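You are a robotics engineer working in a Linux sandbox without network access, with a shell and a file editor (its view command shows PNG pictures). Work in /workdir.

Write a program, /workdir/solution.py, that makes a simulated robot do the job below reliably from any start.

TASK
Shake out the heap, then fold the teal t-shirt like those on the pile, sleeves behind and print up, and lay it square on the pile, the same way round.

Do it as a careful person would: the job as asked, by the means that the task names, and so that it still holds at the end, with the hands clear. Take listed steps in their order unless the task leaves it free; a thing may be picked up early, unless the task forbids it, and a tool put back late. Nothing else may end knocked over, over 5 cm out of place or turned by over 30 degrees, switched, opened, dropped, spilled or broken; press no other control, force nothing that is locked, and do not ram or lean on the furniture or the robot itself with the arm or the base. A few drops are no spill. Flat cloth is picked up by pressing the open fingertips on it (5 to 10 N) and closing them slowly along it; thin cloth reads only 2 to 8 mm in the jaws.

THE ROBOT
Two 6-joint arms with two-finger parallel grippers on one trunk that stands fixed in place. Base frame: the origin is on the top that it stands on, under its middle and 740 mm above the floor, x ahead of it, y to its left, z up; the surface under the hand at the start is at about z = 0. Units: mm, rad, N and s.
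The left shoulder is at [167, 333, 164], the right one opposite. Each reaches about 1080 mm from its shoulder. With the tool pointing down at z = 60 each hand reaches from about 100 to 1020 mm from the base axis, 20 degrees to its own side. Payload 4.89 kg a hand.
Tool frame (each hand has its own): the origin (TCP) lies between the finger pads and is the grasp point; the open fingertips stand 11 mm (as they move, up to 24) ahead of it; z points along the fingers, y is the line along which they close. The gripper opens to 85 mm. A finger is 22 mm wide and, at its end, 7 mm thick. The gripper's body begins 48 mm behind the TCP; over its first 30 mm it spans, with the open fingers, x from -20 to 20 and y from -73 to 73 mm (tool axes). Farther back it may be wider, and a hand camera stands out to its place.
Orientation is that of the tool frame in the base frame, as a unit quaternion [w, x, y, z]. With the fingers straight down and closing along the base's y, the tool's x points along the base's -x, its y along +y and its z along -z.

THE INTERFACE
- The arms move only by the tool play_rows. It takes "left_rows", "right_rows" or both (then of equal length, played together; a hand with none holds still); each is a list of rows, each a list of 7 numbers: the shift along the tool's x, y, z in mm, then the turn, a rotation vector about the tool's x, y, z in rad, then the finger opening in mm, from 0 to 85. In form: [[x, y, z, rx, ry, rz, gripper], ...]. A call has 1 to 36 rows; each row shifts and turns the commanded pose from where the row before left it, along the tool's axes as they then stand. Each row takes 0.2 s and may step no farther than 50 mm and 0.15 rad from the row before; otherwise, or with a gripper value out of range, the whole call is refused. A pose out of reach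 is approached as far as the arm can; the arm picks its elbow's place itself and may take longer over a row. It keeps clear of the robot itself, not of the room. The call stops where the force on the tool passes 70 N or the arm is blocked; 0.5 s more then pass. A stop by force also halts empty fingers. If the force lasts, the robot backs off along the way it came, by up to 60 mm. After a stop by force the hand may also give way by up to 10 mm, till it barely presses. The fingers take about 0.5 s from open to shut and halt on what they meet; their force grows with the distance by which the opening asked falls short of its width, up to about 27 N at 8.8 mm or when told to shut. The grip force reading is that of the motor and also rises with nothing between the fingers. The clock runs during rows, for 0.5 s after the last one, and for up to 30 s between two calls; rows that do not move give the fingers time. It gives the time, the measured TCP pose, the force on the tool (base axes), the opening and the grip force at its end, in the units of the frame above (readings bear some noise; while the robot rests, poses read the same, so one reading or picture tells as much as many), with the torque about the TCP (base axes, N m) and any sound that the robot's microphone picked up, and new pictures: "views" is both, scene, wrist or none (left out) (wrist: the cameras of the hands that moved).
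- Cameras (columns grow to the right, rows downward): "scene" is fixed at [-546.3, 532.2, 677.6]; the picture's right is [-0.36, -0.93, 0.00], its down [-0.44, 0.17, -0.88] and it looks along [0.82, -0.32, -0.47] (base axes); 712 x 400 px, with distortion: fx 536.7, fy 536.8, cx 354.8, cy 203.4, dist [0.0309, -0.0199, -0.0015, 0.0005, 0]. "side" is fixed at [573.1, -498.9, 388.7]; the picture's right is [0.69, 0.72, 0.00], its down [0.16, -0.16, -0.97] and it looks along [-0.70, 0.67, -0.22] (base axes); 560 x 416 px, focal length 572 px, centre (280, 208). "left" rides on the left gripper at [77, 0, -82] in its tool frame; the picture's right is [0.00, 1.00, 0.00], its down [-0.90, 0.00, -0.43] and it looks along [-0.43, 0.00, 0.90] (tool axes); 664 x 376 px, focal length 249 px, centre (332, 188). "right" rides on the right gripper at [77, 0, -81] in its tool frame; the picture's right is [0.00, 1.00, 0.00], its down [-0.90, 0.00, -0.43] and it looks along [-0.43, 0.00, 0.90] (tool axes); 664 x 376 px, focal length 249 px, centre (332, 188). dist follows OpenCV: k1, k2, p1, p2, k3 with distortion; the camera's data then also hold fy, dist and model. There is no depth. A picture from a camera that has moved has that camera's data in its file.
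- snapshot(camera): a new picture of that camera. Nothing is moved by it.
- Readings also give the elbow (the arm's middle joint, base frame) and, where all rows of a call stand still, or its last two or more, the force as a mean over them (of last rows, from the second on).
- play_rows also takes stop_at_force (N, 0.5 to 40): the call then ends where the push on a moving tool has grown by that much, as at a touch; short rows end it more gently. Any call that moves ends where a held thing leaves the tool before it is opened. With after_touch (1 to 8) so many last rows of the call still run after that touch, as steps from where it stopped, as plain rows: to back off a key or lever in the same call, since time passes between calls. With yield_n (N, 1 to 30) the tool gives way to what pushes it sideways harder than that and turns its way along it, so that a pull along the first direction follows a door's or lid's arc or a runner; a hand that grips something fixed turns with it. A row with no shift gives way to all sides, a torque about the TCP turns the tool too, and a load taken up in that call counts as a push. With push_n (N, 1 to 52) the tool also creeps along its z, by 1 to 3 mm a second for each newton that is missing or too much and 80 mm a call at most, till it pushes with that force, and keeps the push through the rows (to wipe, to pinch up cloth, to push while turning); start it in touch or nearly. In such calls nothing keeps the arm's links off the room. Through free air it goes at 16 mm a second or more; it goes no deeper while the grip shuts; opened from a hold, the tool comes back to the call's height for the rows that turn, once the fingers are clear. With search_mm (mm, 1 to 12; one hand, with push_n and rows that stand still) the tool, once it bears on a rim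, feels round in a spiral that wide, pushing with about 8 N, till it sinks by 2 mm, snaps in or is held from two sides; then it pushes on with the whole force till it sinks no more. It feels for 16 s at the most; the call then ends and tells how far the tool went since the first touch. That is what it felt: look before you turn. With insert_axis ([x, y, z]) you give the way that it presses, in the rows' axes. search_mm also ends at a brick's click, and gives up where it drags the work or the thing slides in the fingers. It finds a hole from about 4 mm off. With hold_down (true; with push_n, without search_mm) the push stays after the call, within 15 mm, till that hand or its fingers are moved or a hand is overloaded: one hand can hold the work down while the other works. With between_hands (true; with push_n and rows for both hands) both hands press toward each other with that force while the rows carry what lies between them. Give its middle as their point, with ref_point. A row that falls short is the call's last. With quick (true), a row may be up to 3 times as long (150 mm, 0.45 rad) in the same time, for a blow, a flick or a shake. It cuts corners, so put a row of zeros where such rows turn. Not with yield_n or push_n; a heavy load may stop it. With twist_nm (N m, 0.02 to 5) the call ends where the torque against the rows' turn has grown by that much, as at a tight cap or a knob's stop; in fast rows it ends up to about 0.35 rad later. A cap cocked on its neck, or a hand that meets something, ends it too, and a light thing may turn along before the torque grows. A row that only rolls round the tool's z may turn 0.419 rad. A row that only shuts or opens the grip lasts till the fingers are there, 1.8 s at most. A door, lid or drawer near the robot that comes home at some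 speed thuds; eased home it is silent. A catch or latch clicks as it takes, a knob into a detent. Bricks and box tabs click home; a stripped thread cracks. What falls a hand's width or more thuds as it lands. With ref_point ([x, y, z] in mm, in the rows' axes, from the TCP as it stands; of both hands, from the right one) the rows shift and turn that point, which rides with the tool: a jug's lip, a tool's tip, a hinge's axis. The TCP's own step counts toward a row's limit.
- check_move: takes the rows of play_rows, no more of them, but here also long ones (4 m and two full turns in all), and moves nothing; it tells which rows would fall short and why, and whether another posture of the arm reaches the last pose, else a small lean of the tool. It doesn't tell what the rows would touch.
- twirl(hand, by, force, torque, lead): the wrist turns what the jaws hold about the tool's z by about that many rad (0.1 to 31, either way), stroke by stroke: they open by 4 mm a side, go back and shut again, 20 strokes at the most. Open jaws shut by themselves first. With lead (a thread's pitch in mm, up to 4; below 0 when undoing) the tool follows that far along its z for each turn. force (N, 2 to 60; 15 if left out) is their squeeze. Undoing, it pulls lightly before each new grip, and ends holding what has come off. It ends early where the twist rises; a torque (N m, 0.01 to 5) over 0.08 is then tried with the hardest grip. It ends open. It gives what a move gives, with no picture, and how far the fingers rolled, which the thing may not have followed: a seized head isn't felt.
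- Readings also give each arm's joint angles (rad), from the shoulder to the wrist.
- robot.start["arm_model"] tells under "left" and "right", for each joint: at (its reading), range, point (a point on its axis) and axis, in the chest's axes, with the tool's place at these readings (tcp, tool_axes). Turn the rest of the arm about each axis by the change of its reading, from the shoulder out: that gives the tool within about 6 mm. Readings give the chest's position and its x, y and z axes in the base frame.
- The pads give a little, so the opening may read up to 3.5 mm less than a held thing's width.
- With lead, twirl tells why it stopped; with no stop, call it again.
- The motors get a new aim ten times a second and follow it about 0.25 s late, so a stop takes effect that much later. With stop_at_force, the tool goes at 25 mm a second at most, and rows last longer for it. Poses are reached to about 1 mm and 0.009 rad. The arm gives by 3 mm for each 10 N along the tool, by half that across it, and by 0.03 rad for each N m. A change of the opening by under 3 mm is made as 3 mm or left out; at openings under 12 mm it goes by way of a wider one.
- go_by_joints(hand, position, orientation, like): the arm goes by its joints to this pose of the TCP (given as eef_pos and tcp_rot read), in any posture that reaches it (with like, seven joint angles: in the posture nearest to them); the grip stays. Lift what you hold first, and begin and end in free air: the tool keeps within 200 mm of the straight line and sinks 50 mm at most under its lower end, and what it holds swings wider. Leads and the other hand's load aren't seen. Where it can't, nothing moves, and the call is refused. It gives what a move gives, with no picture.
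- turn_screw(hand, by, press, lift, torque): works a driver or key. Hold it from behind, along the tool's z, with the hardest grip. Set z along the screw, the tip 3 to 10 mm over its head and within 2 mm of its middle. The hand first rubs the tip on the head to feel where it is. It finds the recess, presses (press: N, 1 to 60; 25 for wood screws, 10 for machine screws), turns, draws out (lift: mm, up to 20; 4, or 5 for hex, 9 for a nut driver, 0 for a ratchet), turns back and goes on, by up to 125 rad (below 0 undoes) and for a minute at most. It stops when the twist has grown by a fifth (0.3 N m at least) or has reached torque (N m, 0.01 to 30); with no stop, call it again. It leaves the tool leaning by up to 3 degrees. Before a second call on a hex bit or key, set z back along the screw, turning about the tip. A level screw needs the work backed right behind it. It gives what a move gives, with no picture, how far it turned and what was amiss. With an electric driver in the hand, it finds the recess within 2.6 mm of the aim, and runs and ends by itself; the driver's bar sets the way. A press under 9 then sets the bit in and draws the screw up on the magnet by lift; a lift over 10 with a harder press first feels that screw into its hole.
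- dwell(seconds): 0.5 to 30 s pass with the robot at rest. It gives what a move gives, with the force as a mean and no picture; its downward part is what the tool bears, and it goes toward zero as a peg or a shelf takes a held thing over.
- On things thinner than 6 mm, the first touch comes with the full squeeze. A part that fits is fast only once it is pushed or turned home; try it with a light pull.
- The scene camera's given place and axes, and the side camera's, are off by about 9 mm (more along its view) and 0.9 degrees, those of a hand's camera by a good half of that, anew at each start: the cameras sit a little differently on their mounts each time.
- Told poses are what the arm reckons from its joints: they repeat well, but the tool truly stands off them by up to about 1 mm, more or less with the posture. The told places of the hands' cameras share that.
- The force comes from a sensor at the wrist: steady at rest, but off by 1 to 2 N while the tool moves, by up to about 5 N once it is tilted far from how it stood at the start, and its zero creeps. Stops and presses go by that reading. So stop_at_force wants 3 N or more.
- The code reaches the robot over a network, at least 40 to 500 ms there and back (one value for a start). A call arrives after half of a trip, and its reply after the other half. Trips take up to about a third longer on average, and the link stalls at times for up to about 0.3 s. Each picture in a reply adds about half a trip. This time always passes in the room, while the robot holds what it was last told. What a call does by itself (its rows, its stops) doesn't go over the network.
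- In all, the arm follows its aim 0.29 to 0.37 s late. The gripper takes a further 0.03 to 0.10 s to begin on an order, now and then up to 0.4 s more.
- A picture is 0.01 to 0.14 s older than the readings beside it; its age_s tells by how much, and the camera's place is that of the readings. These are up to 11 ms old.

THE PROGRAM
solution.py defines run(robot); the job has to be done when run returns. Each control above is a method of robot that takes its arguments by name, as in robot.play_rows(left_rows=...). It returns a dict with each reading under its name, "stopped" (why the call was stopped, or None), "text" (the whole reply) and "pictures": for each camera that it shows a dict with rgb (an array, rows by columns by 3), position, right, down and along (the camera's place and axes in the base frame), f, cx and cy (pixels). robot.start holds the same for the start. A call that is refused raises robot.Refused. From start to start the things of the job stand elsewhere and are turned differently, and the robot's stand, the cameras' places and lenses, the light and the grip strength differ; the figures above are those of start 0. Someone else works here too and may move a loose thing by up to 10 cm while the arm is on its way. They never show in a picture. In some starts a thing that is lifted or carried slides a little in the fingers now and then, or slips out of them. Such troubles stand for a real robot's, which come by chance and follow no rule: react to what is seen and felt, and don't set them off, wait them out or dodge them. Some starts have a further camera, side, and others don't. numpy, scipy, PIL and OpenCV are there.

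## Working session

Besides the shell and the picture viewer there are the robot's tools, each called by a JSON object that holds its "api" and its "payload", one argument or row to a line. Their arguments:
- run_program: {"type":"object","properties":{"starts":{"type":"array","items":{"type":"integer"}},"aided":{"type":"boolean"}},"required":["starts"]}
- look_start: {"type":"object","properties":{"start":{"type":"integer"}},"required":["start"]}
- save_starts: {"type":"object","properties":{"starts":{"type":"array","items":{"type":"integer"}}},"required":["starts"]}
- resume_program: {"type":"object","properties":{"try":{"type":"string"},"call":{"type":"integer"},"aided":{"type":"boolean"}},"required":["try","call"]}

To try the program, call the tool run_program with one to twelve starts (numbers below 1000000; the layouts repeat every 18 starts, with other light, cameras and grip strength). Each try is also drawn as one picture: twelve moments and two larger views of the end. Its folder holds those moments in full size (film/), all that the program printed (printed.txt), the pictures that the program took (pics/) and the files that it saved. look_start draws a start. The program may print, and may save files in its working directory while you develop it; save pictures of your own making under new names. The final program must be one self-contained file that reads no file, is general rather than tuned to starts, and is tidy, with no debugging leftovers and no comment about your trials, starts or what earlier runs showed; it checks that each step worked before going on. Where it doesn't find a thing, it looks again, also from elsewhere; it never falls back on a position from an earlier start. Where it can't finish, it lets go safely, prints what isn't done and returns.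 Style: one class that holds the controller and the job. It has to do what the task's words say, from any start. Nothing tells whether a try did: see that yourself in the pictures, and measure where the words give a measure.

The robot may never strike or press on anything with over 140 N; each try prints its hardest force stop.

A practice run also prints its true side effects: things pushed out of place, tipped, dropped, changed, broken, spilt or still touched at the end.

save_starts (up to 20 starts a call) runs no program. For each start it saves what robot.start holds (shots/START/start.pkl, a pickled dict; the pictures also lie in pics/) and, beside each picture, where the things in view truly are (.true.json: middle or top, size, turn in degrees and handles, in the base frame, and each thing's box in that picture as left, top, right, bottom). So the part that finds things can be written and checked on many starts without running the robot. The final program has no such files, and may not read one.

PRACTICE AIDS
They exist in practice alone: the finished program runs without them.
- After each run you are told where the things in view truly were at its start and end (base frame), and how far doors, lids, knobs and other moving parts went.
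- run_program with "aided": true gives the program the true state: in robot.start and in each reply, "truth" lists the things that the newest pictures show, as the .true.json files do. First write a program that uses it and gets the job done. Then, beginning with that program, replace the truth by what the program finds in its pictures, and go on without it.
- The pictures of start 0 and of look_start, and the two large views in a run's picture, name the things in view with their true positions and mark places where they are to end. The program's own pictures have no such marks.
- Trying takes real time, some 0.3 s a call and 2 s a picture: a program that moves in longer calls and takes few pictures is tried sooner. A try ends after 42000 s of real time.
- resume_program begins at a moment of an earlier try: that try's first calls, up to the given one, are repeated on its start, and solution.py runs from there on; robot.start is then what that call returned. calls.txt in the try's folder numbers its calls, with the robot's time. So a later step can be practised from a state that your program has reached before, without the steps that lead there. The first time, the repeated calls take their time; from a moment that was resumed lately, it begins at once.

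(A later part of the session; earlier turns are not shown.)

View /workdir/tmp/m.png

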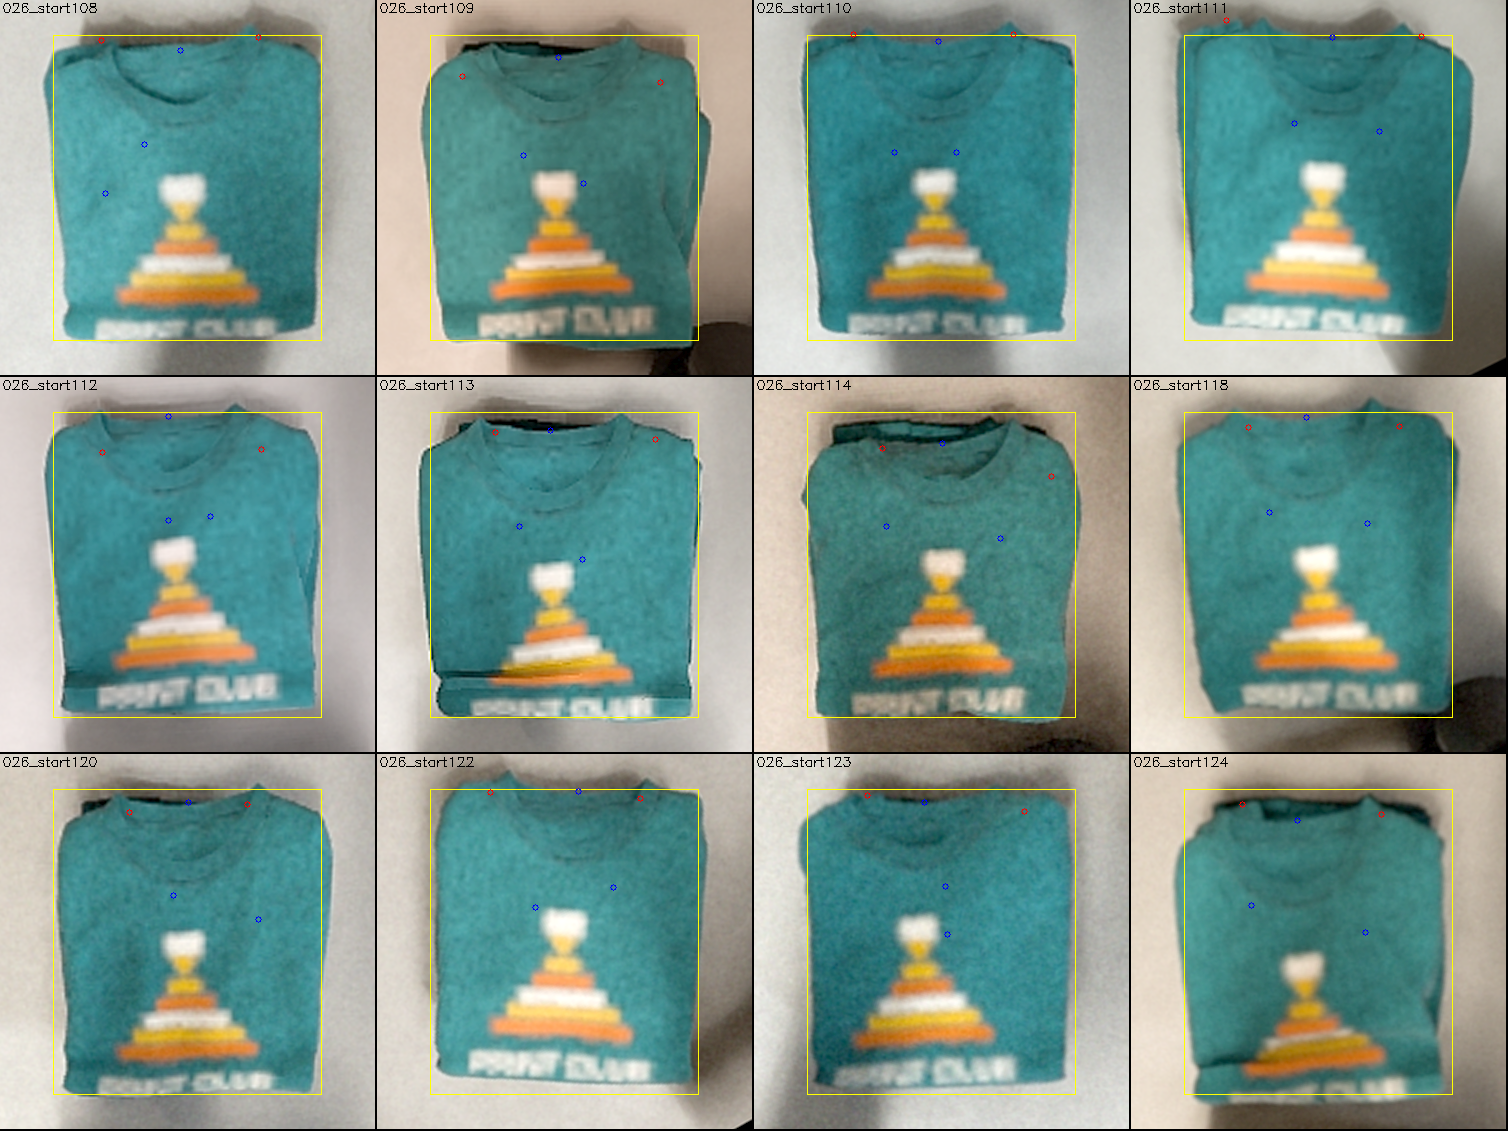

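```bash
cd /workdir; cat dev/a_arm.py
```

```text
"""Shakes out a heaped t-shirt, folds it and lays it on the pile of folded ones.

A hand's pose is [x, y, z, yaw, lean x, lean y, opening]: the place of the shut fingertips (mm), the turn
about the vertical and the way the fingers point off straight down (degrees), and the finger opening (mm).
Pictures are spread over a grid on the table, on which all things are found.
"""
import itertools
from contextlib import suppress
from functools import partial
from types import SimpleNamespace

import cv2
import numpy as np
from scipy.optimize import least_squares
from scipy.spatial.transform import Rotation

HANDS = ("left", "right")
SIDE = {"left": 1.0, "right": -1.0}
X, Y, Z, YAW, LEAN_X, LEAN_Y, GRIP = range(7)
LEAN, TURNS = slice(LEAN_X, GRIP), slice(YAW, GRIP)
PATIENCE = 1500.0  # seconds after which no new try at spreading the shirt is begun
TIP = 24.0  # from the tool's origin to the shut fingertips (mm)
BERTH = np.array([-5] * 13 + [0] * 10 + [42] * 7 + [0] * 3)  # extra room that each sphere round an arm wants from the other arm
CELL = 2.0
GRID_X, GRID_Y = np.meshgrid(np.arange(0, 860, CELL), np.arange(-640, 780, CELL), indexing="ij")
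# Half of the flat shirt's outline: distance down from the top of the neck, and sideways from the middle (mm).
OUTLINE = np.array([(16, 0), (11, 35), (0, 55), (43, 153), (116, 274), (208, 222), (199, 178), (270, 177), (484, 173), (484, 0)], float)
NAPE, NECK, SHOULDER, CUFF, ARMPIT, WAIST, HEM, HEM_MIDDLE = 0, 2, 3, 4, 6, 7, 8, 9
LENGTH, WIDTH, LAYER = OUTLINE[HEM, 0], 2 * OUTLINE[HEM, 1], 1.3
CUFF_SPAN = 512.0  # hands that can stretch the shirt this far hold it by both cuffs
PRINT_DEPTH = 171.0  # from the top of the neck to the middle of the print's warm colours


def unit(v):
    v = np.asarray(v, float)
    return v / max(np.linalg.norm(v), 1e-9)


def across(v):
    return np.array([-v[1], v[0]])


def heading(degrees):
    return np.array([np.cos(np.radians(degrees)), np.sin(np.radians(degrees))])


def bearing(v):
    return np.degrees(np.arctan2(v[1], v[0]))


def wrap(angle, near=0.0, period=360.0):
    return (angle - near + period / 2) % period - period / 2 + near


def apart(a, b):
    return np.linalg.norm(np.asarray(a)[..., :2] - np.asarray(b)[..., :2], axis=-1)


class Trouble(Exception):
    """A step did not come out as planned."""


# An outline that makes no sense shows as one of the last two.
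MISHAPS = (Trouble, ValueError, IndexError)


class ShirtFolder:
    def __init__(self, robot):
        self.robot = robot
        self.state = robot.start
        self.base = {h: np.array(robot.start["arm_model"][h]["point"][0][:2], float) for h in HANDS}
        self.grip = {h: min(85.0, self.width(h)) for h in HANDS}
        self.random = np.random.default_rng(0)
        self.mount = {}
        self.wall, self.shelf = 700.0, 690.0
        self.clutter = np.zeros(GRID_X.shape, bool)
        self.free = np.full(GRID_X.shape, 999.0)
        self.clutter_top = 62.0
        self.pile = None
        self.middle = 60.0
        self.site = None
        self.tried_sites = []
        self.held = []
        self.history = []
        self.span = 0.0

    # ------------------------------------------------------------------ the arms' model

    @staticmethod
    def rotations(poses):
        poses = np.atleast_2d(poses)
        zero = np.zeros(len(poses))
        lean = Rotation.from_rotvec(np.radians(np.column_stack([poses[:, LEAN_Y], -poses[:, LEAN_X], zero])))
        spin = Rotation.from_rotvec(np.radians(np.column_stack([zero, zero, poses[:, YAW]])))
        return (lean * spin).as_matrix() @ np.diag([-1.0, 1.0, -1.0])

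    @staticmethod
    def retreat(opening):
        """How far the open fingertips stand behind the shut ones."""
        return 57.0 * (1 - np.sqrt(1 - (max(opening / 2 - 5, 0) / 57.0) ** 2))

    def width(self, hand):
        return self.state[hand + "_grip_width"]

    def force(self, hand):
        return np.array(self.state[hand + "_ft_force"], float)

    def pose(self, hand):
        w, x, y, z = self.state[hand + "_tcp_rot"]
        rot = Rotation.from_quat([x, y, z, w]).as_matrix()
        tip = np.array(self.state[hand + "_eef_pos"], float) + TIP * rot[:, 2]
        lean = unit(rot[:2, 2]) * np.degrees(np.arccos(np.clip(-rot[2, 2], -1, 1)))
        upright = Rotation.from_rotvec(np.radians([-lean[1], lean[0], 0])).as_matrix() @ rot
        joints = np.degrees(self.state[hand + "_joint angles"])
        yaw = wrap(bearing(-upright[:2, 0]), SIDE[hand] * (joints[-1] - joints[0]))
        return np.array([*tip, yaw, *lean, self.grip[hand]])

    def poses(self):
        return {h: self.pose(h) for h in HANDS}

    def skeleton(self, hand, poses):
        """Spheres that wrap the arm at these poses, and how far each pose is from a limit or a thing (mm)."""
        poses = np.atleast_2d(poses)
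        side, up = SIDE[hand], np.array([0.0, 0.0, 1.0])
        tx, ty, tz = np.moveaxis(self.rotations(poses), 2, 0)
        tip = poses[:, :3]
        wrist = tip - (242 + TIP) * tz
        foot = np.array([*self.base[hand], 164.0])
        offset = wrist - foot
        rho = np.hypot(offset[:, 0], offset[:, 1])
        pan = np.arctan2(offset[:, 1], offset[:, 0]) + side * np.arcsin(np.minimum(134 / rho, 1))
        out = np.column_stack([np.cos(pan), np.sin(pan), 0 * pan])
        inward = side * np.cross(out, up)
        link = side * np.cross(inward, tz)
        link /= np.linalg.norm(link, axis=1, keepdims=True)
        knuckle = wrist - 100 * link
        r, h = ((knuckle - foot) * out).sum(1), knuckle[:, 2] - foot[2]
        span = np.hypot(r, h)
        rise = np.arctan2(r, h) - np.arccos(np.clip((425 ** 2 + span ** 2 - 392 ** 2) / (850 * span), -1, 1))
        elbow = foot + 425 * (np.sin(rise)[:, None] * out + np.cos(rise)[:, None] * up)
        cuff, shoulder = knuckle - 127 * inward, foot + 138 * inward
        roll = wrap(np.degrees(np.arctan2((link * ty).sum(1), -(link * tx).sum(1))), np.degrees(pan) - poses[:, YAW])
        half = poses[:, GRIP, None] / 2
        tool = [(tip - 9 * tz + k * (half + 3) * ty, 13) for k in (-1, 1)]
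        tool += [(tip - 55 * tz + k * (20 + 0.8 * half) * ty, 21) for k in (-1, 1)]
        tool += [(tip - 80 * tz + k * (16 + 0.7 * half) * ty, 30) for k in (-1, 1)]
        tool += [(tip - 112 * tz + 84 * tx, 34), (tip - 135 * tz + 50 * tx, 22)]
        tool += [(tip - d * tz, 44) for d in (135, 180, 225, 275)] + [(wrist - 50 * link, 44)]
        fore = [(knuckle - 10 * link, 46), (knuckle - 65 * inward, 44), (cuff, 48)]
        fore += [(cuff + (elbow - cuff) * t, 42 + 14 * t) for t in (0.17, 0.34, 0.5, 0.67, 0.84, 1.0)]
        upper = [(elbow + 70 * inward, 60), (elbow + 145 * inward, 62)]
        upper += [(shoulder + (elbow - foot) * t, 48) for t in (0.17, 0.34, 0.5, 0.67, 0.84)]
        upper += [(shoulder + 10 * inward, 64), (foot + 70 * inward, 62), (foot + 0 * out, 64), (foot - 110 * up + 0 * out, 76)]
        parts = tool + fore + upper
        centres = np.stack([c for c, _ in parts], 1)
        radii = np.array([r for _, r in parts], float)
        n, m = len(tool), len(tool) + len(fore)
        own = np.minimum(self.gap(centres[:, :n + 1], radii[:n + 1], centres[:, m + 2:], (radii + 0.5 * BERTH)[m + 2:]),
                         self.gap(centres[:, :n - 1], radii[:n - 1], centres[:, n + 3:m], radii[n + 3:m]))
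        own = np.minimum(own, self.gap(centres[:, 6:8], radii[6:8], centres[:, n + 2:n + 3], radii[n + 2:n + 3]))
        post = np.array([[[-0.08 * z, 0.0, z] for z in range(40, 960, 70)]])
        things = np.hypot(self.lookup(self.free, centres[:, :n]).clip(0), np.maximum(centres[:, :n, 2] - self.clutter_top, 0))
        margins = [own - 12, 808 - span, span - 165, rho - 175, 3 * (168 - np.abs(roll)),
                   self.gap(centres[:, :m + 2], radii[:m + 2], post, np.full(post.shape[1], 50.0)) - 10,
                   (things - radii[:n]).min(1), (centres[:, 2:m, 2] - radii[2:m]).min(1),
                   self.wall - 8 - (centres[..., 0] + radii).max(1),
                   self.shelf - 8 - (centres[..., 1] + radii).max(1)]
        return centres, radii + BERTH, np.min(margins, 0)

    @staticmethod
    def gap(a, ra, b, rb):
        distance = np.linalg.norm(a[..., :, None, :] - b[..., None, :, :], axis=-1)
        return (distance - ra[:, None] - rb).min((-1, -2))

    def room(self, poses):
        """The room (mm) of the left arm, of the right arm and between the two, at each pair of poses."""
        (a, ra, ma), (b, rb, mb) = (self.skeleton(h, poses[h]) for h in HANDS)
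        return np.array(np.broadcast_arrays(ma, mb, self.gap(a, ra, b, rb) - 15))

    def clearance(self, tracks):
        """The least room that the arms have along these waypoints, a tight first one left aside."""
        room = self.room(self.sample(tracks, 28.0, 10.0))
        return (room[:, 1:] - np.minimum(room[:, :1], 0)).min()

    def ease(self, tracks, others=None, wanted=11.0):
        """These waypoints with the hands turned and leant just as far as it takes to give the arms room."""
        tracks = {h: np.array(t, float) for h, t in tracks.items()}
        still = {h: (others or self.poses())[h] for h in HANDS if h not in tracks}
        scale = np.array([22.0, 11.0, 11.0])
        best = np.zeros((len(tracks), 3))
        for i in range(len(next(iter(tracks.values())))):
            before = best
            off_base = np.array([[0, *unit(self.base[h] - t[i, :2]) * max(270 - apart(t[i], self.base[h]), 0) / 60] for h, t in tracks.items()])
            for spread in (0.0, 1.6, 1.1, 0.7, 0.45, 0.3, 0.18):
                tries = best + spread * self.random.normal(size=(70 if spread else 3, *best.shape))
                tries[:3] = best, 0.5 * best, off_base
                poses = {h: t[i] + np.pad(tries[:, k] * scale, ((0, 0), (3, 1))) for k, (h, t) in enumerate(tracks.items())}
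                lack = np.maximum(wanted - self.room({**still, **poses}), 0)
                cost = (lack ** 2).sum(0) / 5 + (tries ** 2 + 0.6 * (tries - before) ** 2).sum((1, 2))
                best = tries[cost.argmin()]
                if cost.min() < 1.5:
                    break
            for k, track in enumerate(tracks.values()):
                track[i, TURNS] += best[k] * scale
        return {h: list(t) for h, t in tracks.items()}

    # ------------------------------------------------------------------ motion

    def complete(self, tracks, start=None):
        """Both hands' waypoints from where they stand; a hand with none, or with fewer, holds still."""
        count = max(len(t) for t in tracks.values())
        full = {}
        for hand, pose in (start or self.poses()).items():
            track = [pose, *tracks.get(hand, [])]
            full[hand] = np.array(track + track[-1:] * (count + 1 - len(track)), float)
        return full

    @staticmethod
    def sample(tracks, step, turn):
        change = np.array([np.diff(t, axis=0) for t in tracks.values()])
        spin, tilt = np.abs(change[..., YAW]), np.linalg.norm(change[..., LEAN], axis=2)
        swing = np.sqrt(spin ** 2 + tilt ** 2 + 0.8 * spin * tilt)
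        length = np.linalg.norm(change[..., :3], axis=2) + TIP * np.radians(tilt + 0.6 * spin)
        counts = np.ceil(np.maximum(length / step, swing / turn).max(0) - 1e-6).clip(1).astype(int)
        times = np.concatenate([[0]] + [i + np.arange(1, n + 1) / n for i, n in enumerate(counts)])
        return {h: np.column_stack([np.interp(times, np.arange(len(t)), c) for c in t.T]) for h, t in tracks.items()}

    def rows(self, tracks, step, turn):
        rows = {}
        for hand, poses in self.sample(tracks, step, turn).items():
            rot = self.rotations(poses)
            tcp = poses[:, :3] - TIP * rot[:, :, 2]
            shift = np.einsum("nji,nj->ni", rot[:-1], np.diff(tcp, axis=0))
            twist = Rotation.from_matrix(rot[:-1].transpose(0, 2, 1) @ rot[1:]).as_rotvec()
            rows[hand + "_rows"] = np.column_stack([shift, twist, poses[1:, GRIP].clip(0, 85)]).tolist()
        return rows

    def permitted(self, tracks):
        """Whether the robot itself finds these waypoints in reach."""
        full = self.complete(tracks)
        for step in (80, 120, 200, 400):
            rows = self.rows(full, step, step / 4)
            if len(rows["left_rows"]) <= 36:
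                break
        try:
            reply = self.robot.check_move(**{k: v[:36] for k, v in rows.items()})
        except self.robot.Refused:
            return True
        return not any("fall short" in key for key in reply)

    def play(self, tracks, step=110.0, turn=20.0, views="none", check=True, **options):
        """Moves the hands through their waypoints, `step` mm and `turn` degrees a row at most."""
        full = self.complete(tracks)
        if check and self.clearance(full) < -8:
            raise Trouble("no clear way for the arms")
        if step > 48 or turn > 8:
            options["quick"] = True
        rows = self.rows({h: full[h] for h in tracks}, step, turn)
        count = len(next(iter(rows.values())))
        for first in range(0, count, 36):
            part = {k: v[first:first + 36] for k, v in rows.items()}
            self.send(**part, views=views if first + 36 >= count else "none", **options)
            if self.state["stopped"]:
                break
        if self.state["stopped"] and "stop_at_force" not in options:
            raise Trouble(self.state["stopped"])
        if not options.keys() & {"stop_at_force", "push_n"}:
            if any(np.linalg.norm(self.pose(h)[:3] - full[h][-1, :3]) > 25 for h in tracks):
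                raise Trouble("a hand fell short")

    def send(self, **call):
        try:
            self.state = self.robot.play_rows(**call)
        except self.robot.Refused as refusal:
            raise Trouble(f"a move was refused: {refusal}") from None
        self.grip.update({h: call[h + "_rows"][-1][-1] for h in HANDS if h + "_rows" in call})

    @staticmethod
    def vary(pose, shift=(), z=None, grip=None):
        pose = np.array(pose, float)
        pose[:len(shift)] += shift
        if z is not None:
            pose[Z] = z
        if grip is not None:
            pose[GRIP] = grip
        return pose

    def rest(self, hand):
        return np.array([420, 40 + 400 * SIDE[hand], 380, 0, 0, 0, 85.0])

    def route(self, goals, height=150.0, patience=0):
        """A clear way to these poses that crosses the table no lower than `height`, or None."""
        now = self.poses()
        lift = {h: self.vary(now[h], z=max(now[h][Z], 60)) for h in goals}
        rise = {h: self.vary(now[h], z=max(now[h][Z], height)) for h in goals}
        over = {h: self.vary(goals[h], z=max(goals[h][Z], height)) for h in goals}
        home = {h: np.array([450, 30 + 300 * SIDE[h], 300, -20 * SIDE[h], 0, 0, now[h][GRIP]]) for h in goals}

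        def detour(start):
            noise = [60, 60, 60, 25, 12, 12, 0] * self.random.normal(size=(len(goals), 7))
            via = {h: start[h] + (home[h] - start[h]) * self.random.random() + n for h, n in zip(goals, noise)}
            return {h: self.vary(pose, z=max(pose[Z], height)) for h, pose in via.items()}

        def ways():
            for stops in ([rise, over], [rise, home, over], [lift, over], [lift, home, over]):
                for order in [(None,) * 2] + list(itertools.product(goals, repeat=2)):
                    way = [stops[0]]
                    for start, end, first in zip(stops, stops[1:], order):
                        way += [{h: end[h] if first in (None, h) else start[h] for h in goals}, end]
                    yield way + [goals]
            for _ in range(patience):
                yield [lift, detour(rise), detour(over), over, goals]

        refusals = 0
        for way in ways():
            way = [b for a, b in zip([now] + way, way) if any(np.abs(a[h] - b[h]).max() > 0.5 for h in goals)] or [goals]
            tracks = {h: [stop[h] for stop in way] for h in goals}
            if self.clearance(self.complete(tracks)) >= -3:
                if self.permitted(tracks):
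                    return tracks
                refusals += 1
                if refusals > 3 + patience / 20:
                    break
        return None

    def travel(self, goals, views="none"):
        """Takes the hands to these poses and lets them come to rest there."""
        for tries_left in (1, 0):
            way = self.route(goals, 150 if tries_left else 260, patience=600)
            try:
                if way is None:
                    raise Trouble("no clear way for the arms")
                return self.play({h: track + track[-1:] * 2 for h, track in way.items()}, step=130, turn=24, views=views)
            except Trouble:
                if not tries_left:
                    raise

    # ------------------------------------------------------------------ grasping

    @staticmethod
    def corner_spot(corner, depth=16.0, opening=38.0, floor=0.0):
        """A place to gather a corner: the jaws close across it."""
        return SimpleNamespace(point=corner.point - depth * corner.outward, outward=corner.outward, opening=opening, layers=0, floor=floor)

    @staticmethod
    def edge_spot(edge, outward, layers, depth, beyond=7.0, floor=0.0):
        """A place to take all layers of an edge: one finger pins them `depth` inside it, the other sweeps them in."""
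        return SimpleNamespace(point=edge - depth * outward, outward=outward, opening=depth + beyond, layers=layers, floor=floor)

    def closing(self, spot, grasp, opening):
        """The pose at this opening on the way to a grasp, with the fingertips touching."""
        pose = self.vary(grasp, grip=opening)
        sideways = np.radians(np.linalg.norm(grasp[LEAN]))
        pose[Z] = spot.floor + 10 * np.sin(sideways) - self.retreat(opening) * np.cos(sideways)
        if spot.layers:
            gap = max(opening, 2.4 * LAYER * spot.layers - 3)
            tilt = np.arcsin(max(LAYER * spot.layers - 1.5, 0) / (gap + 7))
            pose[:2] += gap / 2 * np.cos(tilt) * spot.outward
            pose[Z] += LAYER * spot.layers - gap / 2 * np.sin(tilt)
            pose[LEAN] -= np.degrees(tilt) * spot.outward
        return pose

    def grasp_options(self, hand, spot):
        """Postures in which this hand can pinch at the spot, the spheres round the arm in each, and their cost."""
        poses, cost = [], []
        pan = bearing(spot.point - self.base[hand]) + 15 * SIDE[hand]
        swings, leans = ((0, 12, -12), (0, 6, -6, 13, -13, 22, -22)) if spot.layers else ((0, 22, -22), (0, 12, -12, 24, -24, 36, -36))
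        for flip, swing, lean in itertools.product((0, 180), swings, leans):
            yaw = wrap(bearing(spot.outward) + 90 * bool(spot.layers) + flip + swing, pan)
            poses.append([*(spot.point + 8 * np.sign(lean) * heading(yaw)), 0, yaw, *(lean * heading(yaw)), 0])
            cost.append((abs(lean) + abs(swing) * 1.2) * (2 if spot.layers else 1) + abs(yaw - pan) / 12)
        starts = np.array([self.closing(spot, np.array(pose), spot.opening) for pose in poses])
        centres, radii, margin = self.skeleton(hand, starts)
        keep = (margin > 0) & (self.skeleton(hand, starts + [0, 0, 60, 0, 0, 0, 0])[2] > 0)
        return np.array(poses)[keep], centres[keep], radii, (np.array(cost) - np.minimum(margin, 24) / 3)[keep]

    def plan_grasp(self, spots, sequel):
        """Picks hands and postures for pinching at the spots so that the moves after it are possible too.

        sequel(shut, spot_of) gives those moves' waypoints from the poses of the shut hands, or None.
        """
        choices = []
        for order in itertools.permutations(HANDS, len(spots)):
            options = [self.grasp_options(h, spot) for h, spot in zip(order, spots)]
            if any(len(option[0]) == 0 for option in options):
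                continue
            reach = sum(apart(spot.point, self.base[h]) for h, spot in zip(order, spots)) / 15
            if len(order) == 1:
                choices += [(cost + reach, order, [pose]) for pose, cost in zip(options[0][0], options[0][3])]
                continue
            (pa, a, ra, ca), (pb, b, rb, cb) = options
            room = self.gap(a[:, None], ra, b[None], rb) - 12
            choices += [(ca[i] + cb[j] + reach - min(room[i, j], 30) / 3, order, [pa[i], pb[j]]) for i, j in np.argwhere(room > 0)]
        tried = []
        cramped = any(self.lookup(self.free, spot.point) < 45 and spot.floor < 30 for spot in spots)
        rise = self.clutter_top + 18 if cramped else 22
        for _, order, poses in sorted(choices, key=lambda choice: choice[0]):
            yaws = np.array([pose[YAW] for pose in poses])
            if sum(order == o and np.abs(yaws - y).max() < 90 for o, y in tried) >= 2:
                continue
            tried.append((order, yaws))
            grasps, spot_of = dict(zip(order, poses)), dict(zip(order, spots))
            after = sequel({h: self.closing(spot_of[h], grasps[h], 0) for h in order}, spot_of)
            hover = {h: self.vary(self.closing(spot_of[h], grasps[h], spot_of[h].opening), (0, 0, rise)) if h in grasps
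                     else self.rest(h) for h in HANDS}
            after = after and self.ease(after, hover)
            way = after and self.clearance(self.complete(after, hover)) > -3 and self.route(hover, patience=40)
            if way and self.permitted({h: way[h] + after.get(h, []) for h in HANDS}):
                return SimpleNamespace(grasps=grasps, spot_of=spot_of, way=way, tracks=after)
        return None

    def pinch(self, plan, press=7.0):
        """Sets the open fingertips down on the planned spots and closes them along the cloth."""
        self.play(plan.way, step=130, turn=24)
        strokes = {h: np.array([self.closing(spot, plan.grasps[h], spot.opening * part) for part in (1, 1, 0.8, 0.6, 0.4, 0.2, 0, 0)])
                   for h, spot in plan.spot_of.items()}
        high = list(strokes)
        for _ in range(2):
            self.play({h: [self.vary(strokes[h][0], (0, 0, -1))] for h in high}, step=5.5, turn=8, check=False, stop_at_force=6)
            high = [h for h in strokes if self.pose(h)[Z] > strokes[h][0, Z] + 3 and self.force(h)[Z] < 2]
            if not high:
                break
        for hand, stroke in strokes.items():
            above = self.pose(hand)[Z] - stroke[0, Z]
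            if above > 22:
                raise Trouble("something lies under the fingers")
            stroke[:, Z] += above
            stroke[::2, :2] += 1.3 * heading(stroke[0, YAW])
        self.play({h: list(stroke) for h, stroke in strokes.items()}, step=40, turn=8, check=False, push_n=press)
        self.check_hold(strokes)

    def check_hold(self, hands):
        if min(self.width(h) for h in hands) < 0.8:
            raise Trouble("the fingers hold no cloth")

    def release(self, wipes, gap=26.0):
        """Opens the fingers, draws each hand off along its wipe, which smooths the pinched bit, and lifts it."""
        tracks = {}
        for hand, wipe in wipes.items():
            now = self.vary(self.pose(hand), grip=self.width(hand) + gap)
            rise = gap / 2 * abs(np.radians(now[LEAN]) @ across(heading(now[YAW])))
            tracks[hand] = [self.vary(now, (*wipe * part, rise + z)) for part, z in ((0.3, 0), (0.6, 1), (0.8, 3), (1, 12), (1, 45))]
        if self.clearance(self.complete(tracks)) < -3:
            tracks = self.ease(tracks)
        self.play(tracks, step=45, turn=8, check=False)

    def trail(self, hand, yaw):
        """Waypoints that raise what one hand holds and draw it out across the middle of the table."""
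        side = SIDE[hand]
        return [[430, self.middle - 130 * side, 570, yaw, 20, -20 * side, 0], [470, self.middle - 230 * side, 540, yaw, 20, -25 * side, 0],
                [520, self.middle + 150 * side, 70, yaw, 0, 0, 0], [530, self.middle + 200 * side, 22, yaw, 0, 0, 0]]

    def set_down(self):
        """Brings cloth that hangs from the hands down onto the middle of the table."""
        now = self.poses()
        holding = [h for h in HANDS if self.grip[h] < 10 and self.width(h) > 0.8 and now[h][Z] > 140]
        choices = [{h: [self.vary(now[h], z=110)] for h in holding}] * bool(holding)
        if len(holding) == 1:
            choices.insert(0, {h: self.trail(h, now[h][YAW]) if h in holding else [self.rest(h)] * 4 for h in HANDS})
        for tracks in map(self.ease, choices):
            if self.clearance(self.complete(tracks)) > -5 and self.permitted(tracks):
                return self.play(tracks, step=70)

    def let_go(self):
        """Lowers whatever is held, opens the hands and lifts them clear."""
        with suppress(Trouble):
            self.set_down()
        shut = {h: [self.vary(pose, (0, 0, 4 * i), grip=40) for i in (1, 2, 3)] for h, pose in self.poses().items() if pose[GRIP] < 10}
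        if shut:
            with suppress(Trouble):
                self.play(shut, step=40, turn=8, check=False)
        with suppress(Trouble):
            back = {h: self.rotations(pose)[0, :, Z] * min(pose[Z] - 160, 0) for h, pose in self.poses().items()}
            self.play(self.ease({h: [self.vary(self.pose(h), back[h])] for h in HANDS}), step=45, turn=8, check=False)
```

```bash
cd /workdir; cat dev/b_see.py
```

```text
    # ------------------------------------------------------------------ cameras

    def picture(self, hand):
        """The hand camera's newest picture, with its place corrected for the way it sits on its mount."""
        raw = self.state["pictures"][hand]
        axes = np.column_stack([raw["right"], raw["down"], raw["along"]])
        return SimpleNamespace(hand=hand, rgb=raw["rgb"], f=raw["f"], centre=np.array([raw["cx"], raw["cy"]]),
                               place=np.array(raw["position"], float) + axes @ self.mount[hand][:3],
                               axes=axes @ Rotation.from_rotvec(self.mount[hand][3:]).as_matrix(),
                               shoulders=[self.skeleton(h, pose)[0][0, [-4, -2]] for h, pose in self.poses().items()])

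    def photograph(self, goals):
        """Moves the open hands to these poses, or as near as there is room, and takes their pictures."""
        goals = self.ease({h: [[*goals[h], 85.0] if h in goals else self.rest(h)] for h in HANDS})
        self.travel({h: goals[h][0] for h in HANDS}, views="wrist")
        for hand in HANDS:
            if hand not in self.state["pictures"]:
                self.state["pictures"][hand] = self.robot.snapshot(camera=hand)["pictures"][hand]
        return {h: self.picture(h) for h in HANDS}

    @staticmethod
    def past_fingers(u, v):
        """Whether these directions of a hand camera pass its open fingers."""
        return (v < 0.12) | ((np.abs(u) < 0.26) & (v < 0.6)) | (v < 0.12 + 0.6 * (np.abs(u) - 0.64))

    def features(self, picture):
        grey = cv2.cvtColor(picture.rgb, cv2.COLOR_RGB2GRAY).astype(np.float32)
        grey = (255 * np.sqrt(grey / np.percentile(grey, 97)).clip(0, 1)).astype(np.uint8)
        points, marks = cv2.SIFT_create(0, 4, 0.012, 12, 1.4, True).detectAndCompute(grey, None)
        uv = (np.array([p.pt for p in points]) + 0.5 - picture.centre) / picture.f
        keep = self.past_fingers(uv[:, 0], uv[:, 1] + 0.03)
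        rays = np.column_stack([uv, np.ones(len(uv))])[keep]
        return SimpleNamespace(rays=rays / np.linalg.norm(rays, axis=1, keepdims=True),
                               marks=np.sqrt(marks / marks.sum(1, keepdims=True))[keep],
                               sizes=np.array([p.size for p in points])[keep])

    @staticmethod
    def meeting(a, ray_a, b, ray_b):
        """By what angle two rays miss each other, how far along each they come closest, and their angle's sine."""
        normal = np.cross(ray_a, ray_b)
        sine = np.maximum(np.linalg.norm(normal, axis=-1), 1e-6)
        far_a, far_b = ((np.cross(b - a, ray) * normal).sum(-1) / sine ** 2 for ray in (ray_b, ray_a))
        return ((b - a) * normal).sum(-1) / sine / np.maximum(np.hypot(far_a, far_b), 1), far_a, far_b, sine

    def calibrate(self, pictures):
        """Finds how the hand cameras sit on their mounts, from the marks that several pictures share."""
        found, matches = [self.features(p) for p in pictures], []
        for i, j in itertools.combinations(range(len(pictures)), 2):
            a, b = found[i], found[j]
            ray_a, ray_b = (a.rays @ pictures[i].axes.T)[:, None], (b.rays @ pictures[j].axes.T)[None]
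            miss, far_a, far_b, sine = self.meeting(pictures[i].place, ray_a, pictures[j].place, ray_b)
            point = pictures[i].place + far_a[..., None] * ray_a
            likely = (np.abs(miss) < 0.04) & (np.minimum(far_a, far_b) > 100) & (np.maximum(far_a, far_b) < 1100)
            likely &= (sine > 0.15) & (point[..., Z] > -40) & ((point[..., Z] < 170) | (point[..., Y] > self.shelf))
            likely &= np.minimum(*(apart(point, self.base[h]) for h in HANDS)) > 130
            likely &= np.abs(np.log(np.abs(a.sizes[:, None] * far_a / (b.sizes * far_b + 1e-9)) + 1e-9)) < 0.43
            unlike = np.where(likely, np.sqrt(np.maximum(2 - 2 * a.marks @ b.marks.T, 0)), 2)
            best, two = unlike.argmin(1), np.partition(unlike, 1, axis=1)
            sure = (unlike.argmin(0)[best] == np.arange(len(best))) & (two[:, 0] < np.minimum(0.42, 0.8 * two[:, 1]))
            matches += [(i, j, *a.rays[p], *b.rays[best[p]], np.hypot(a.sizes[p], b.sizes[best[p]])) for p in np.flatnonzero(sure)]
        if len(matches) < 60:
            return
        matches = np.array(matches)
        i, j = matches[:, :2].T.astype(int)
        places, axes = np.array([p.place for p in pictures]), np.array([p.axes for p in pictures])
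        owner, usual = [HANDS.index(p.hand) for p in pictures], np.array([4.5] * 3 + [0.008] * 3)

        def misses(guess):
            mount = (guess.reshape(2, 6) * usual)[owner]
            turned = axes @ Rotation.from_rotvec(mount[:, 3:]).as_matrix()
            moved = places + np.einsum("nij,nj->ni", axes, mount[:, :3])
            miss = self.meeting(moved[i], np.einsum("nij,nj->ni", turned[i], matches[:, 2:5]),
                                moved[j], np.einsum("nij,nj->ni", turned[j], matches[:, 5:8]))[0]
            return miss / np.hypot(0.0012, 0.00018 * matches[:, 8])

        guess = np.zeros(12)
        for tolerance in np.geomspace(18, 2, 12):
            weights = 1 / (1 + (misses(guess) / tolerance) ** 2)
            guess = least_squares(lambda g: np.r_[misses(g) * weights, g], guess, max_nfev=5).x
        self.mount = dict(zip(HANDS, guess.reshape(2, 6) * usual))
        for picture in pictures:
            picture.place = picture.place + picture.axes @ self.mount[picture.hand][:3]
            picture.axes = picture.axes @ Rotation.from_rotvec(self.mount[picture.hand][3:]).as_matrix()

    def plan_view(self, picture, z):
        """The picture spread over the grid at height z, white-balanced on the table, and where it is valid."""
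        local = (np.stack([GRID_X, GRID_Y, np.full_like(GRID_X, z)], -1) - picture.place) @ picture.axes
        uv = local[..., :2] / np.maximum(local[..., 2:], 1.0)
        pixel = (picture.centre + picture.f * uv - 0.5).astype(np.float32)
        valid = (pixel > 0).all(-1) & (pixel < np.array(picture.rgb.shape[1::-1]) - 1).all(-1)
        valid &= self.past_fingers(uv[..., 0], uv[..., 1])
        smooth = cv2.GaussianBlur(picture.rgb.astype(np.float32), (0, 0), 0.6)
        view = cv2.remap(smooth, pixel.clip(-9, 9999), None, cv2.INTER_LINEAR, borderMode=cv2.BORDER_REPLICATE)
        sample = view[valid & (GRID_X > 100) & (GRID_X < 720) & (np.abs(GRID_Y) < 470)][::7]
        grey = sample[np.ptp(sample, axis=1) < 0.3 * sample.max(1)]
        return view / np.maximum(np.median(grey if len(grey) > 200 else sample, axis=0), 1), valid

    @staticmethod
    def colours(view):
        """How teal and how warm (the print's orange and yellow) each cell is, from 0 to 1."""
        r, g, b = np.moveaxis(view, -1, 0)
        teal = np.clip((g - r) / (g + r + 0.06) / 0.27, 0, 1) * (b < 1.16 * g + 0.02)
        warm = np.clip(((r - b) / (r + b + 0.06) - 0.1) / 0.3, 0, 1) * (r > 0.55)
        return teal, warm

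    def hidden(self, picture, z):
        """The cells at height z that the pile and the arms' shoulders hide in this picture."""
        ball = 76 * np.array([unit(way) for way in itertools.product((-1, 0, 1), repeat=3)])
        solids = [np.vstack([end + ball for end in shoulder]) for shoulder in picture.shoulders]
        solids.append(np.array([(*corner, top) for corner in self.box(self.pile, 14) for top in (z, self.pile.top)]))
        eye = picture.place
        return np.any([self.filled(eye + (solid - eye) * (eye[Z] - z) / (eye[Z] - solid[:, Z:])) for solid in solids], 0)

    def merge(self, pictures, z=2.0, skip_hidden=False):
        """What these pictures together show at height z: cloth, the print's warm colours, and the colour of each cell."""
        total, layers = 0, 0
        for picture in pictures:
            view, valid = self.plan_view(picture, z)
            if skip_hidden:
                valid &= ~self.hidden(picture, z)
            teal, warm = self.colours(view)
            weight = valid / (apart(np.stack([GRID_X, GRID_Y], -1), picture.place) ** 2 + 250.0 ** 2) ** 2 * 1e11
            total, layers = total + weight, layers + np.dstack([np.maximum(teal, warm), warm, view]) * weight[..., None]
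        mean = layers / np.maximum(total, 1e-9)[..., None]
        table = (GRID_X > 20) & (GRID_X < self.wall) & (GRID_Y < 590) & (GRID_Y > -580)
        return SimpleNamespace(cloth=(mean[..., 0] > 0.55) & table, warm=(mean[..., 1] > 0.4) & table, seen=total > 0, colour=mean[..., 2:])

    # ------------------------------------------------------------------ shapes on the grid

    @staticmethod
    def index(points):
        return np.round((np.asarray(points)[..., :2] - [GRID_X[0, 0], GRID_Y[0, 0]]) / CELL).astype(int)

    def lookup(self, grid, points):
        index = self.index(points).clip(0, np.array(grid.shape) - 1)
        return grid[index[..., 0], index[..., 1]]

    def filled(self, points):
        hull = cv2.convexHull(self.index(points)[:, ::-1].astype(np.int32))
        return cv2.fillConvexPoly(np.zeros(GRID_X.shape, np.uint8), hull, 1) > 0

    @staticmethod
    def box(shape, margin=0.0):
        return np.array([shape.centre + i * (shape.length / 2 + margin) * shape.axis + j * (shape.width / 2 + margin) * across(shape.axis)
                         for i, j in ((1, 1), (1, -1), (-1, -1), (-1, 1))])

    @staticmethod
    def blobs(mask, least=4000.0):
        mask = cv2.morphologyEx(mask.astype(np.uint8), cv2.MORPH_OPEN, cv2.getStructuringElement(cv2.MORPH_CROSS, (3, 3)))
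        mask = cv2.morphologyEx(mask, cv2.MORPH_CLOSE, np.ones((3, 3), np.uint8))
        contours = cv2.findContours(mask, cv2.RETR_EXTERNAL, cv2.CHAIN_APPROX_NONE)[0]
        found = [cv2.drawContours(np.zeros_like(mask), [c], 0, 1, -1) > 0 for c in contours if cv2.contourArea(c) * CELL ** 2 > least]
        return sorted(found, key=lambda blob: -blob.sum())

    @staticmethod
    def cells(mask):
        return np.column_stack([GRID_X[mask], GRID_Y[mask]])

    @staticmethod
    def distance(mask):
        """How far each cell is from the mask (mm)."""
        return CELL * np.minimum(cv2.distanceTransform((~mask).astype(np.uint8), cv2.DIST_L2, 5), 999)

    @staticmethod
    def outline(mask):
        contours = cv2.findContours(mask.astype(np.uint8), cv2.RETR_EXTERNAL, cv2.CHAIN_APPROX_NONE)[0]
        return max(contours, key=len)[:, 0, ::-1] * CELL + [GRID_X[0, 0], GRID_Y[0, 0]]

    def corners(self, mask, radius=36.0):
        """The outline's jutting points, each with its outward direction and the share of cloth round it."""
        rim, inside = self.outline(mask), self.cells(mask)
        disc = cv2.getStructuringElement(cv2.MORPH_ELLIPSE, (2 * int(radius / CELL) + 1,) * 2).astype(np.float32)
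        share = self.lookup(cv2.filter2D(mask.astype(np.float32), -1, disc / disc.sum()), rim)
        found = []
        for i in np.argsort(share):
            if share[i] < 0.44 and all(apart(rim[i], corner.point) > 45 for corner in found):
                outward = unit(rim[i] - inside[apart(inside, rim[i]) < 45].mean(0))
                found.append(SimpleNamespace(point=rim[i], outward=outward, share=share[i]))
        return found

    def rectangle(self, mask, towards):
        """The rectangle that the mask fills, with its axis as near to `towards` as it goes."""
        points = self.cells(mask)
        angle = wrap(cv2.minAreaRect(points.astype(np.float32))[2], bearing(towards), 90)
        axis = heading(angle)
        (back, front), (right, left) = (np.percentile(points @ way, (1.5, 98.5)) for way in (axis, across(axis)))
        length, width = (front - back) / 0.97, (left - right) / 0.97
        return SimpleNamespace(centre=axis * (back + front) / 2 + across(axis) * (left + right) / 2, axis=axis,
                               length=length, width=width, fill=len(points) * CELL ** 2 / (length * width))

    # ------------------------------------------------------------------ the workplace

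    def survey(self):
        """Looks over the table from several sides: sets the cameras right and finds the wall, the pile and other things."""
        stations = [((380, 280, 490, 0, -20, 0), (380, -150, 490, 0, -20, 0)),
                    ((330, 330, 330, -80, 0, 0), (430, -60, 300, -100, 0, 0)),
                    ((480, 200, 400, -165, 10, 0), (480, -220, 330, -150, 0, 0)),
                    ((430, 160, 260, -100, 0, 15), (360, -280, 400, 60, 0, 0)),
                    ((400, 200, 330, 80, 0, 0), (520, -130, 300, 165, 0, 0)),
                    ((450, 300, 490, 0, -9, 0), (450, -200, 490, 0, -9, 0))]
        self.mount = {h: np.zeros(6) for h in HANDS}
        views = [self.photograph(dict(zip(HANDS, station))) for station in stations]
        self.calibrate([picture for view in views for picture in view.values()])
        self.wall = self.find_wall(views[-1].values())
        self.measure_clutter(self.find_clutter(views[-1]["left"]))
        self.find_pile([views[0], views[-1]])
        self.map_table()
        self.choose_site()

    def find_wall(self, pictures):
        """Where the table ends ahead: the nearest line across it at which the colour changes."""
        changes = []
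        for picture in pictures:
            view, valid = self.plan_view(picture, 0.0)
            strip = np.abs(GRID_Y[0] - picture.place[Y]) < 140
            shade = np.median(np.log(view[:, strip] + 0.02), axis=1)
            step = np.abs(shade[6:] - shade[:-6]).sum(1) + 4 * np.abs((shade[6:] - shade[:-6]) @ [1, 0, -1])
            changes.append(step * valid[3:-3, strip].all(1))
        change = np.min(changes, 0) * (GRID_X[3:-3, 0] > 640)
        return GRID_X[3 + np.argmax(change > 0.6 * change.max()), 0] if change.max() > 0.12 else 730.0

    def find_clutter(self, picture):
        """The part of the table that is taken: on its left side, from the first edge outward that is too sharp for a shadow's."""
        view, valid = self.plan_view(picture, 55.0)
        shade = np.log(view.mean(-1) + 0.25).astype(np.float32)
        slope = np.hypot(*np.gradient(cv2.GaussianBlur(shade, (0, 0), 1.3) - cv2.GaussianBlur(shade, (0, 0), 4)))
        teal = cv2.blur(np.maximum(*self.colours(view)).astype(np.float32), (5, 5))
        cloth = self.distance((teal > 0.4) & (GRID_Y < 600)) < 30
        edges = (slope > 0.013) & (self.distance(~valid) > 12) & ~cloth & (GRID_Y > 150) & (GRID_X < self.wall - 70)
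        _, labels, stats, _ = cv2.connectedComponentsWithStats(edges.astype(np.uint8))
        edges &= stats[:, 2:4].max(1)[labels] * CELL > 70
        taken = np.maximum.accumulate(edges | (GRID_Y > 600), axis=1)
        nearest = np.argmax(valid.any(1)) + 14
        taken[:nearest] = taken[nearest]
        return cv2.morphologyEx(taken.astype(np.uint8), cv2.MORPH_CLOSE, np.ones((61, 1), np.uint8)) > 0

    def measure_clutter(self, rough):
        """Measures what stands on the table's left side from right above its edge."""
        edge = GRID_Y[rough & (GRID_X > 250)].min()
        picture = self.photograph({"left": (440, min(edge + 30, 500), 490, 0, -9, 0)})["left"]
        self.clutter = (self.find_clutter(picture) & (self.distance(rough) < 14)) | (self.distance(~rough) > 22)

    def find_pile(self, views):
        """Finds the squarest printed block of cloth in these pairs of pictures, and measures it from above."""
        best, choice = 0.0, None
        for view in views:
            plan = self.merge([view["right"]], 60.0)
            for blob in self.blobs(plan.cloth, 25000):
                score = self.rectangle(blob, (1, 0)).fill + 0.2 * ((plan.warm & blob).sum() > 250)
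                if score > best + 0.03:
                    best, choice = score, self.cells(blob).mean(0)
        if choice is None or not self.measure_pile(choice):
            raise Trouble("the pile can't be made out")

    def view_block(self, near):
        """The printed block of cloth near this place, measured from above, or None if no print shows there."""
        pictures = self.photograph({"right": (near[X] + 115, near[Y], 420, 0, -18, 0),
                                    "left": (near[X] + 115, near[Y] + 330, 420, 0, -18, -14)})
        close, rays = self.distance(self.filled(np.array([near]))) < 250, []
        for picture in pictures.values():
            plan = self.merge([picture], 60.0)
            blob = max(self.blobs(plan.cloth & close) or [close], key=lambda b: (b & (self.distance(~close) > 150)).sum())
            if (plan.warm & blob).sum() < 150:
                return None
            rays += [picture.place, unit(np.array([*self.cells(plan.warm & blob).mean(0), 60.0]) - picture.place)]
        mark = rays[0] + self.meeting(*rays)[1] * rays[1]
        plan = self.merge([pictures["right"]], mark[Z] - 8)
        blob = min(self.blobs(plan.cloth) or [close], key=lambda b: self.lookup(self.distance(b), mark))
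        block = self.rectangle(blob, self.cells(blob).mean(0) - mark[:2])
        block.top, block.mark, block.cells, block.printed = mark[Z], mark[:2], self.cells(blob), (plan.warm & blob).sum()
        return block

    def measure_pile(self, near):
        """Measures the pile from above; returns whether it showed as a clean block with nothing new on top."""
        for _ in range(3):
            pile = self.view_block(near)
            if pile and apart(pile.centre, near) < 45:
                was = self.pile or pile
                if pile.fill > 0.85 and max(pile.top - was.top, pile.length - was.length, pile.width - was.width) < 10:
                    self.pile, self.clutter_top = pile, max(pile.top, 60.0)
                    return True
            near = pile.centre if pile else near + self.random.normal(0, 30, 2)
        return False

    def follow_things(self, pictures):
        """Measures the pile and the other things anew if the pictures show that they have been moved."""
        rough, plan = self.find_clutter(pictures["left"]), self.merge([pictures["right"]], self.pile.top)
        if (rough & (self.free > 25) & (GRID_X > 250)).sum() * CELL ** 2 > 2000:
            self.measure_clutter(rough)
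        if self.lookup(plan.seen & (self.distance(plan.cloth) > 6), self.box(self.pile, -16)).any():
            self.measure_pile(self.pile.centre)
        self.map_table()

    def map_table(self):
        """Notes how far each place is from the other things, and the line along which the table is freest."""
        taken = self.clutter | self.filled(self.box(self.pile, 8))
        self.free = self.distance(taken) - self.distance(~taken) - 5
        first, last = self.index((300, self.pile.centre[Y])), self.index((600, 0))
        self.middle = self.pile.centre[Y] + CELL * np.argmax(self.free[first[X]:last[X], first[Y]:].min(0))

    def choose_site(self):
        """Picks where to fold the shirt: lengthwise, clear of other things, in reach, and not where it has often failed."""
        x, y, angle = (a.ravel() for a in np.meshgrid(np.arange(130, 270, 8), np.arange(-60, 300, 4), np.arange(-32, 33, 2)))
        down = heading(angle).T

        def place(u, v):
            return np.column_stack([x, y]) + u * down + v * across(down.T).T

        def lack(need, have):
            return np.maximum(need - have, 0) ** 2

        tries = sum(apart(place(0, 0), site.top) + apart(place(LENGTH, 0), self.world(site, (LENGTH, 0))) < 80 for site in self.tried_sites)
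        cost = tries ** 3 + 0.6 * np.abs(angle) + lack(230, x) / 300 + lack(100, self.lookup(self.free, place(LENGTH / 2, 0)))
        for hand, other in (HANDS, HANDS[::-1]):
            side = SIDE[hand]
            rim = [*self.pattern([(side, NECK, HEM)])[0], complex(LENGTH + 40, side * WIDTH / 2)]
            nearest = np.min([self.lookup(self.free, place(point.real, point.imag)) for point in rim], 0)
            cuff, hem = place(130, 266 * side), place(460, side * WIDTH / 2)
            lane = np.min([self.lookup(self.free, place(u, 262 * side)) for u in range(130, 260, 12)], 0)
            cost += lack(15, nearest) / 2 + lack(50, nearest) / 150 + np.minimum(lack(37, lane) / 25, 40)
            cost += np.minimum(lack(43, self.lookup(self.free, cuff)) / 20, 15) + np.minimum(lack(58, self.lookup(self.free, hem)) / 70, 20)
            cost += (lack(35, self.wall - place(LENGTH + 32, 262 * side)[:, X]) + lack(82, self.wall - place(LENGTH, 75 * side)[:, X])) / 15
            cost += lack(apart(hem, self.base[other]), 890) / 100 + lack(270, apart(cuff, self.base[hand])) / 100
        self.site = SimpleNamespace(top=place(0, 0)[cost.argmin()], down=down[cost.argmin()])
```

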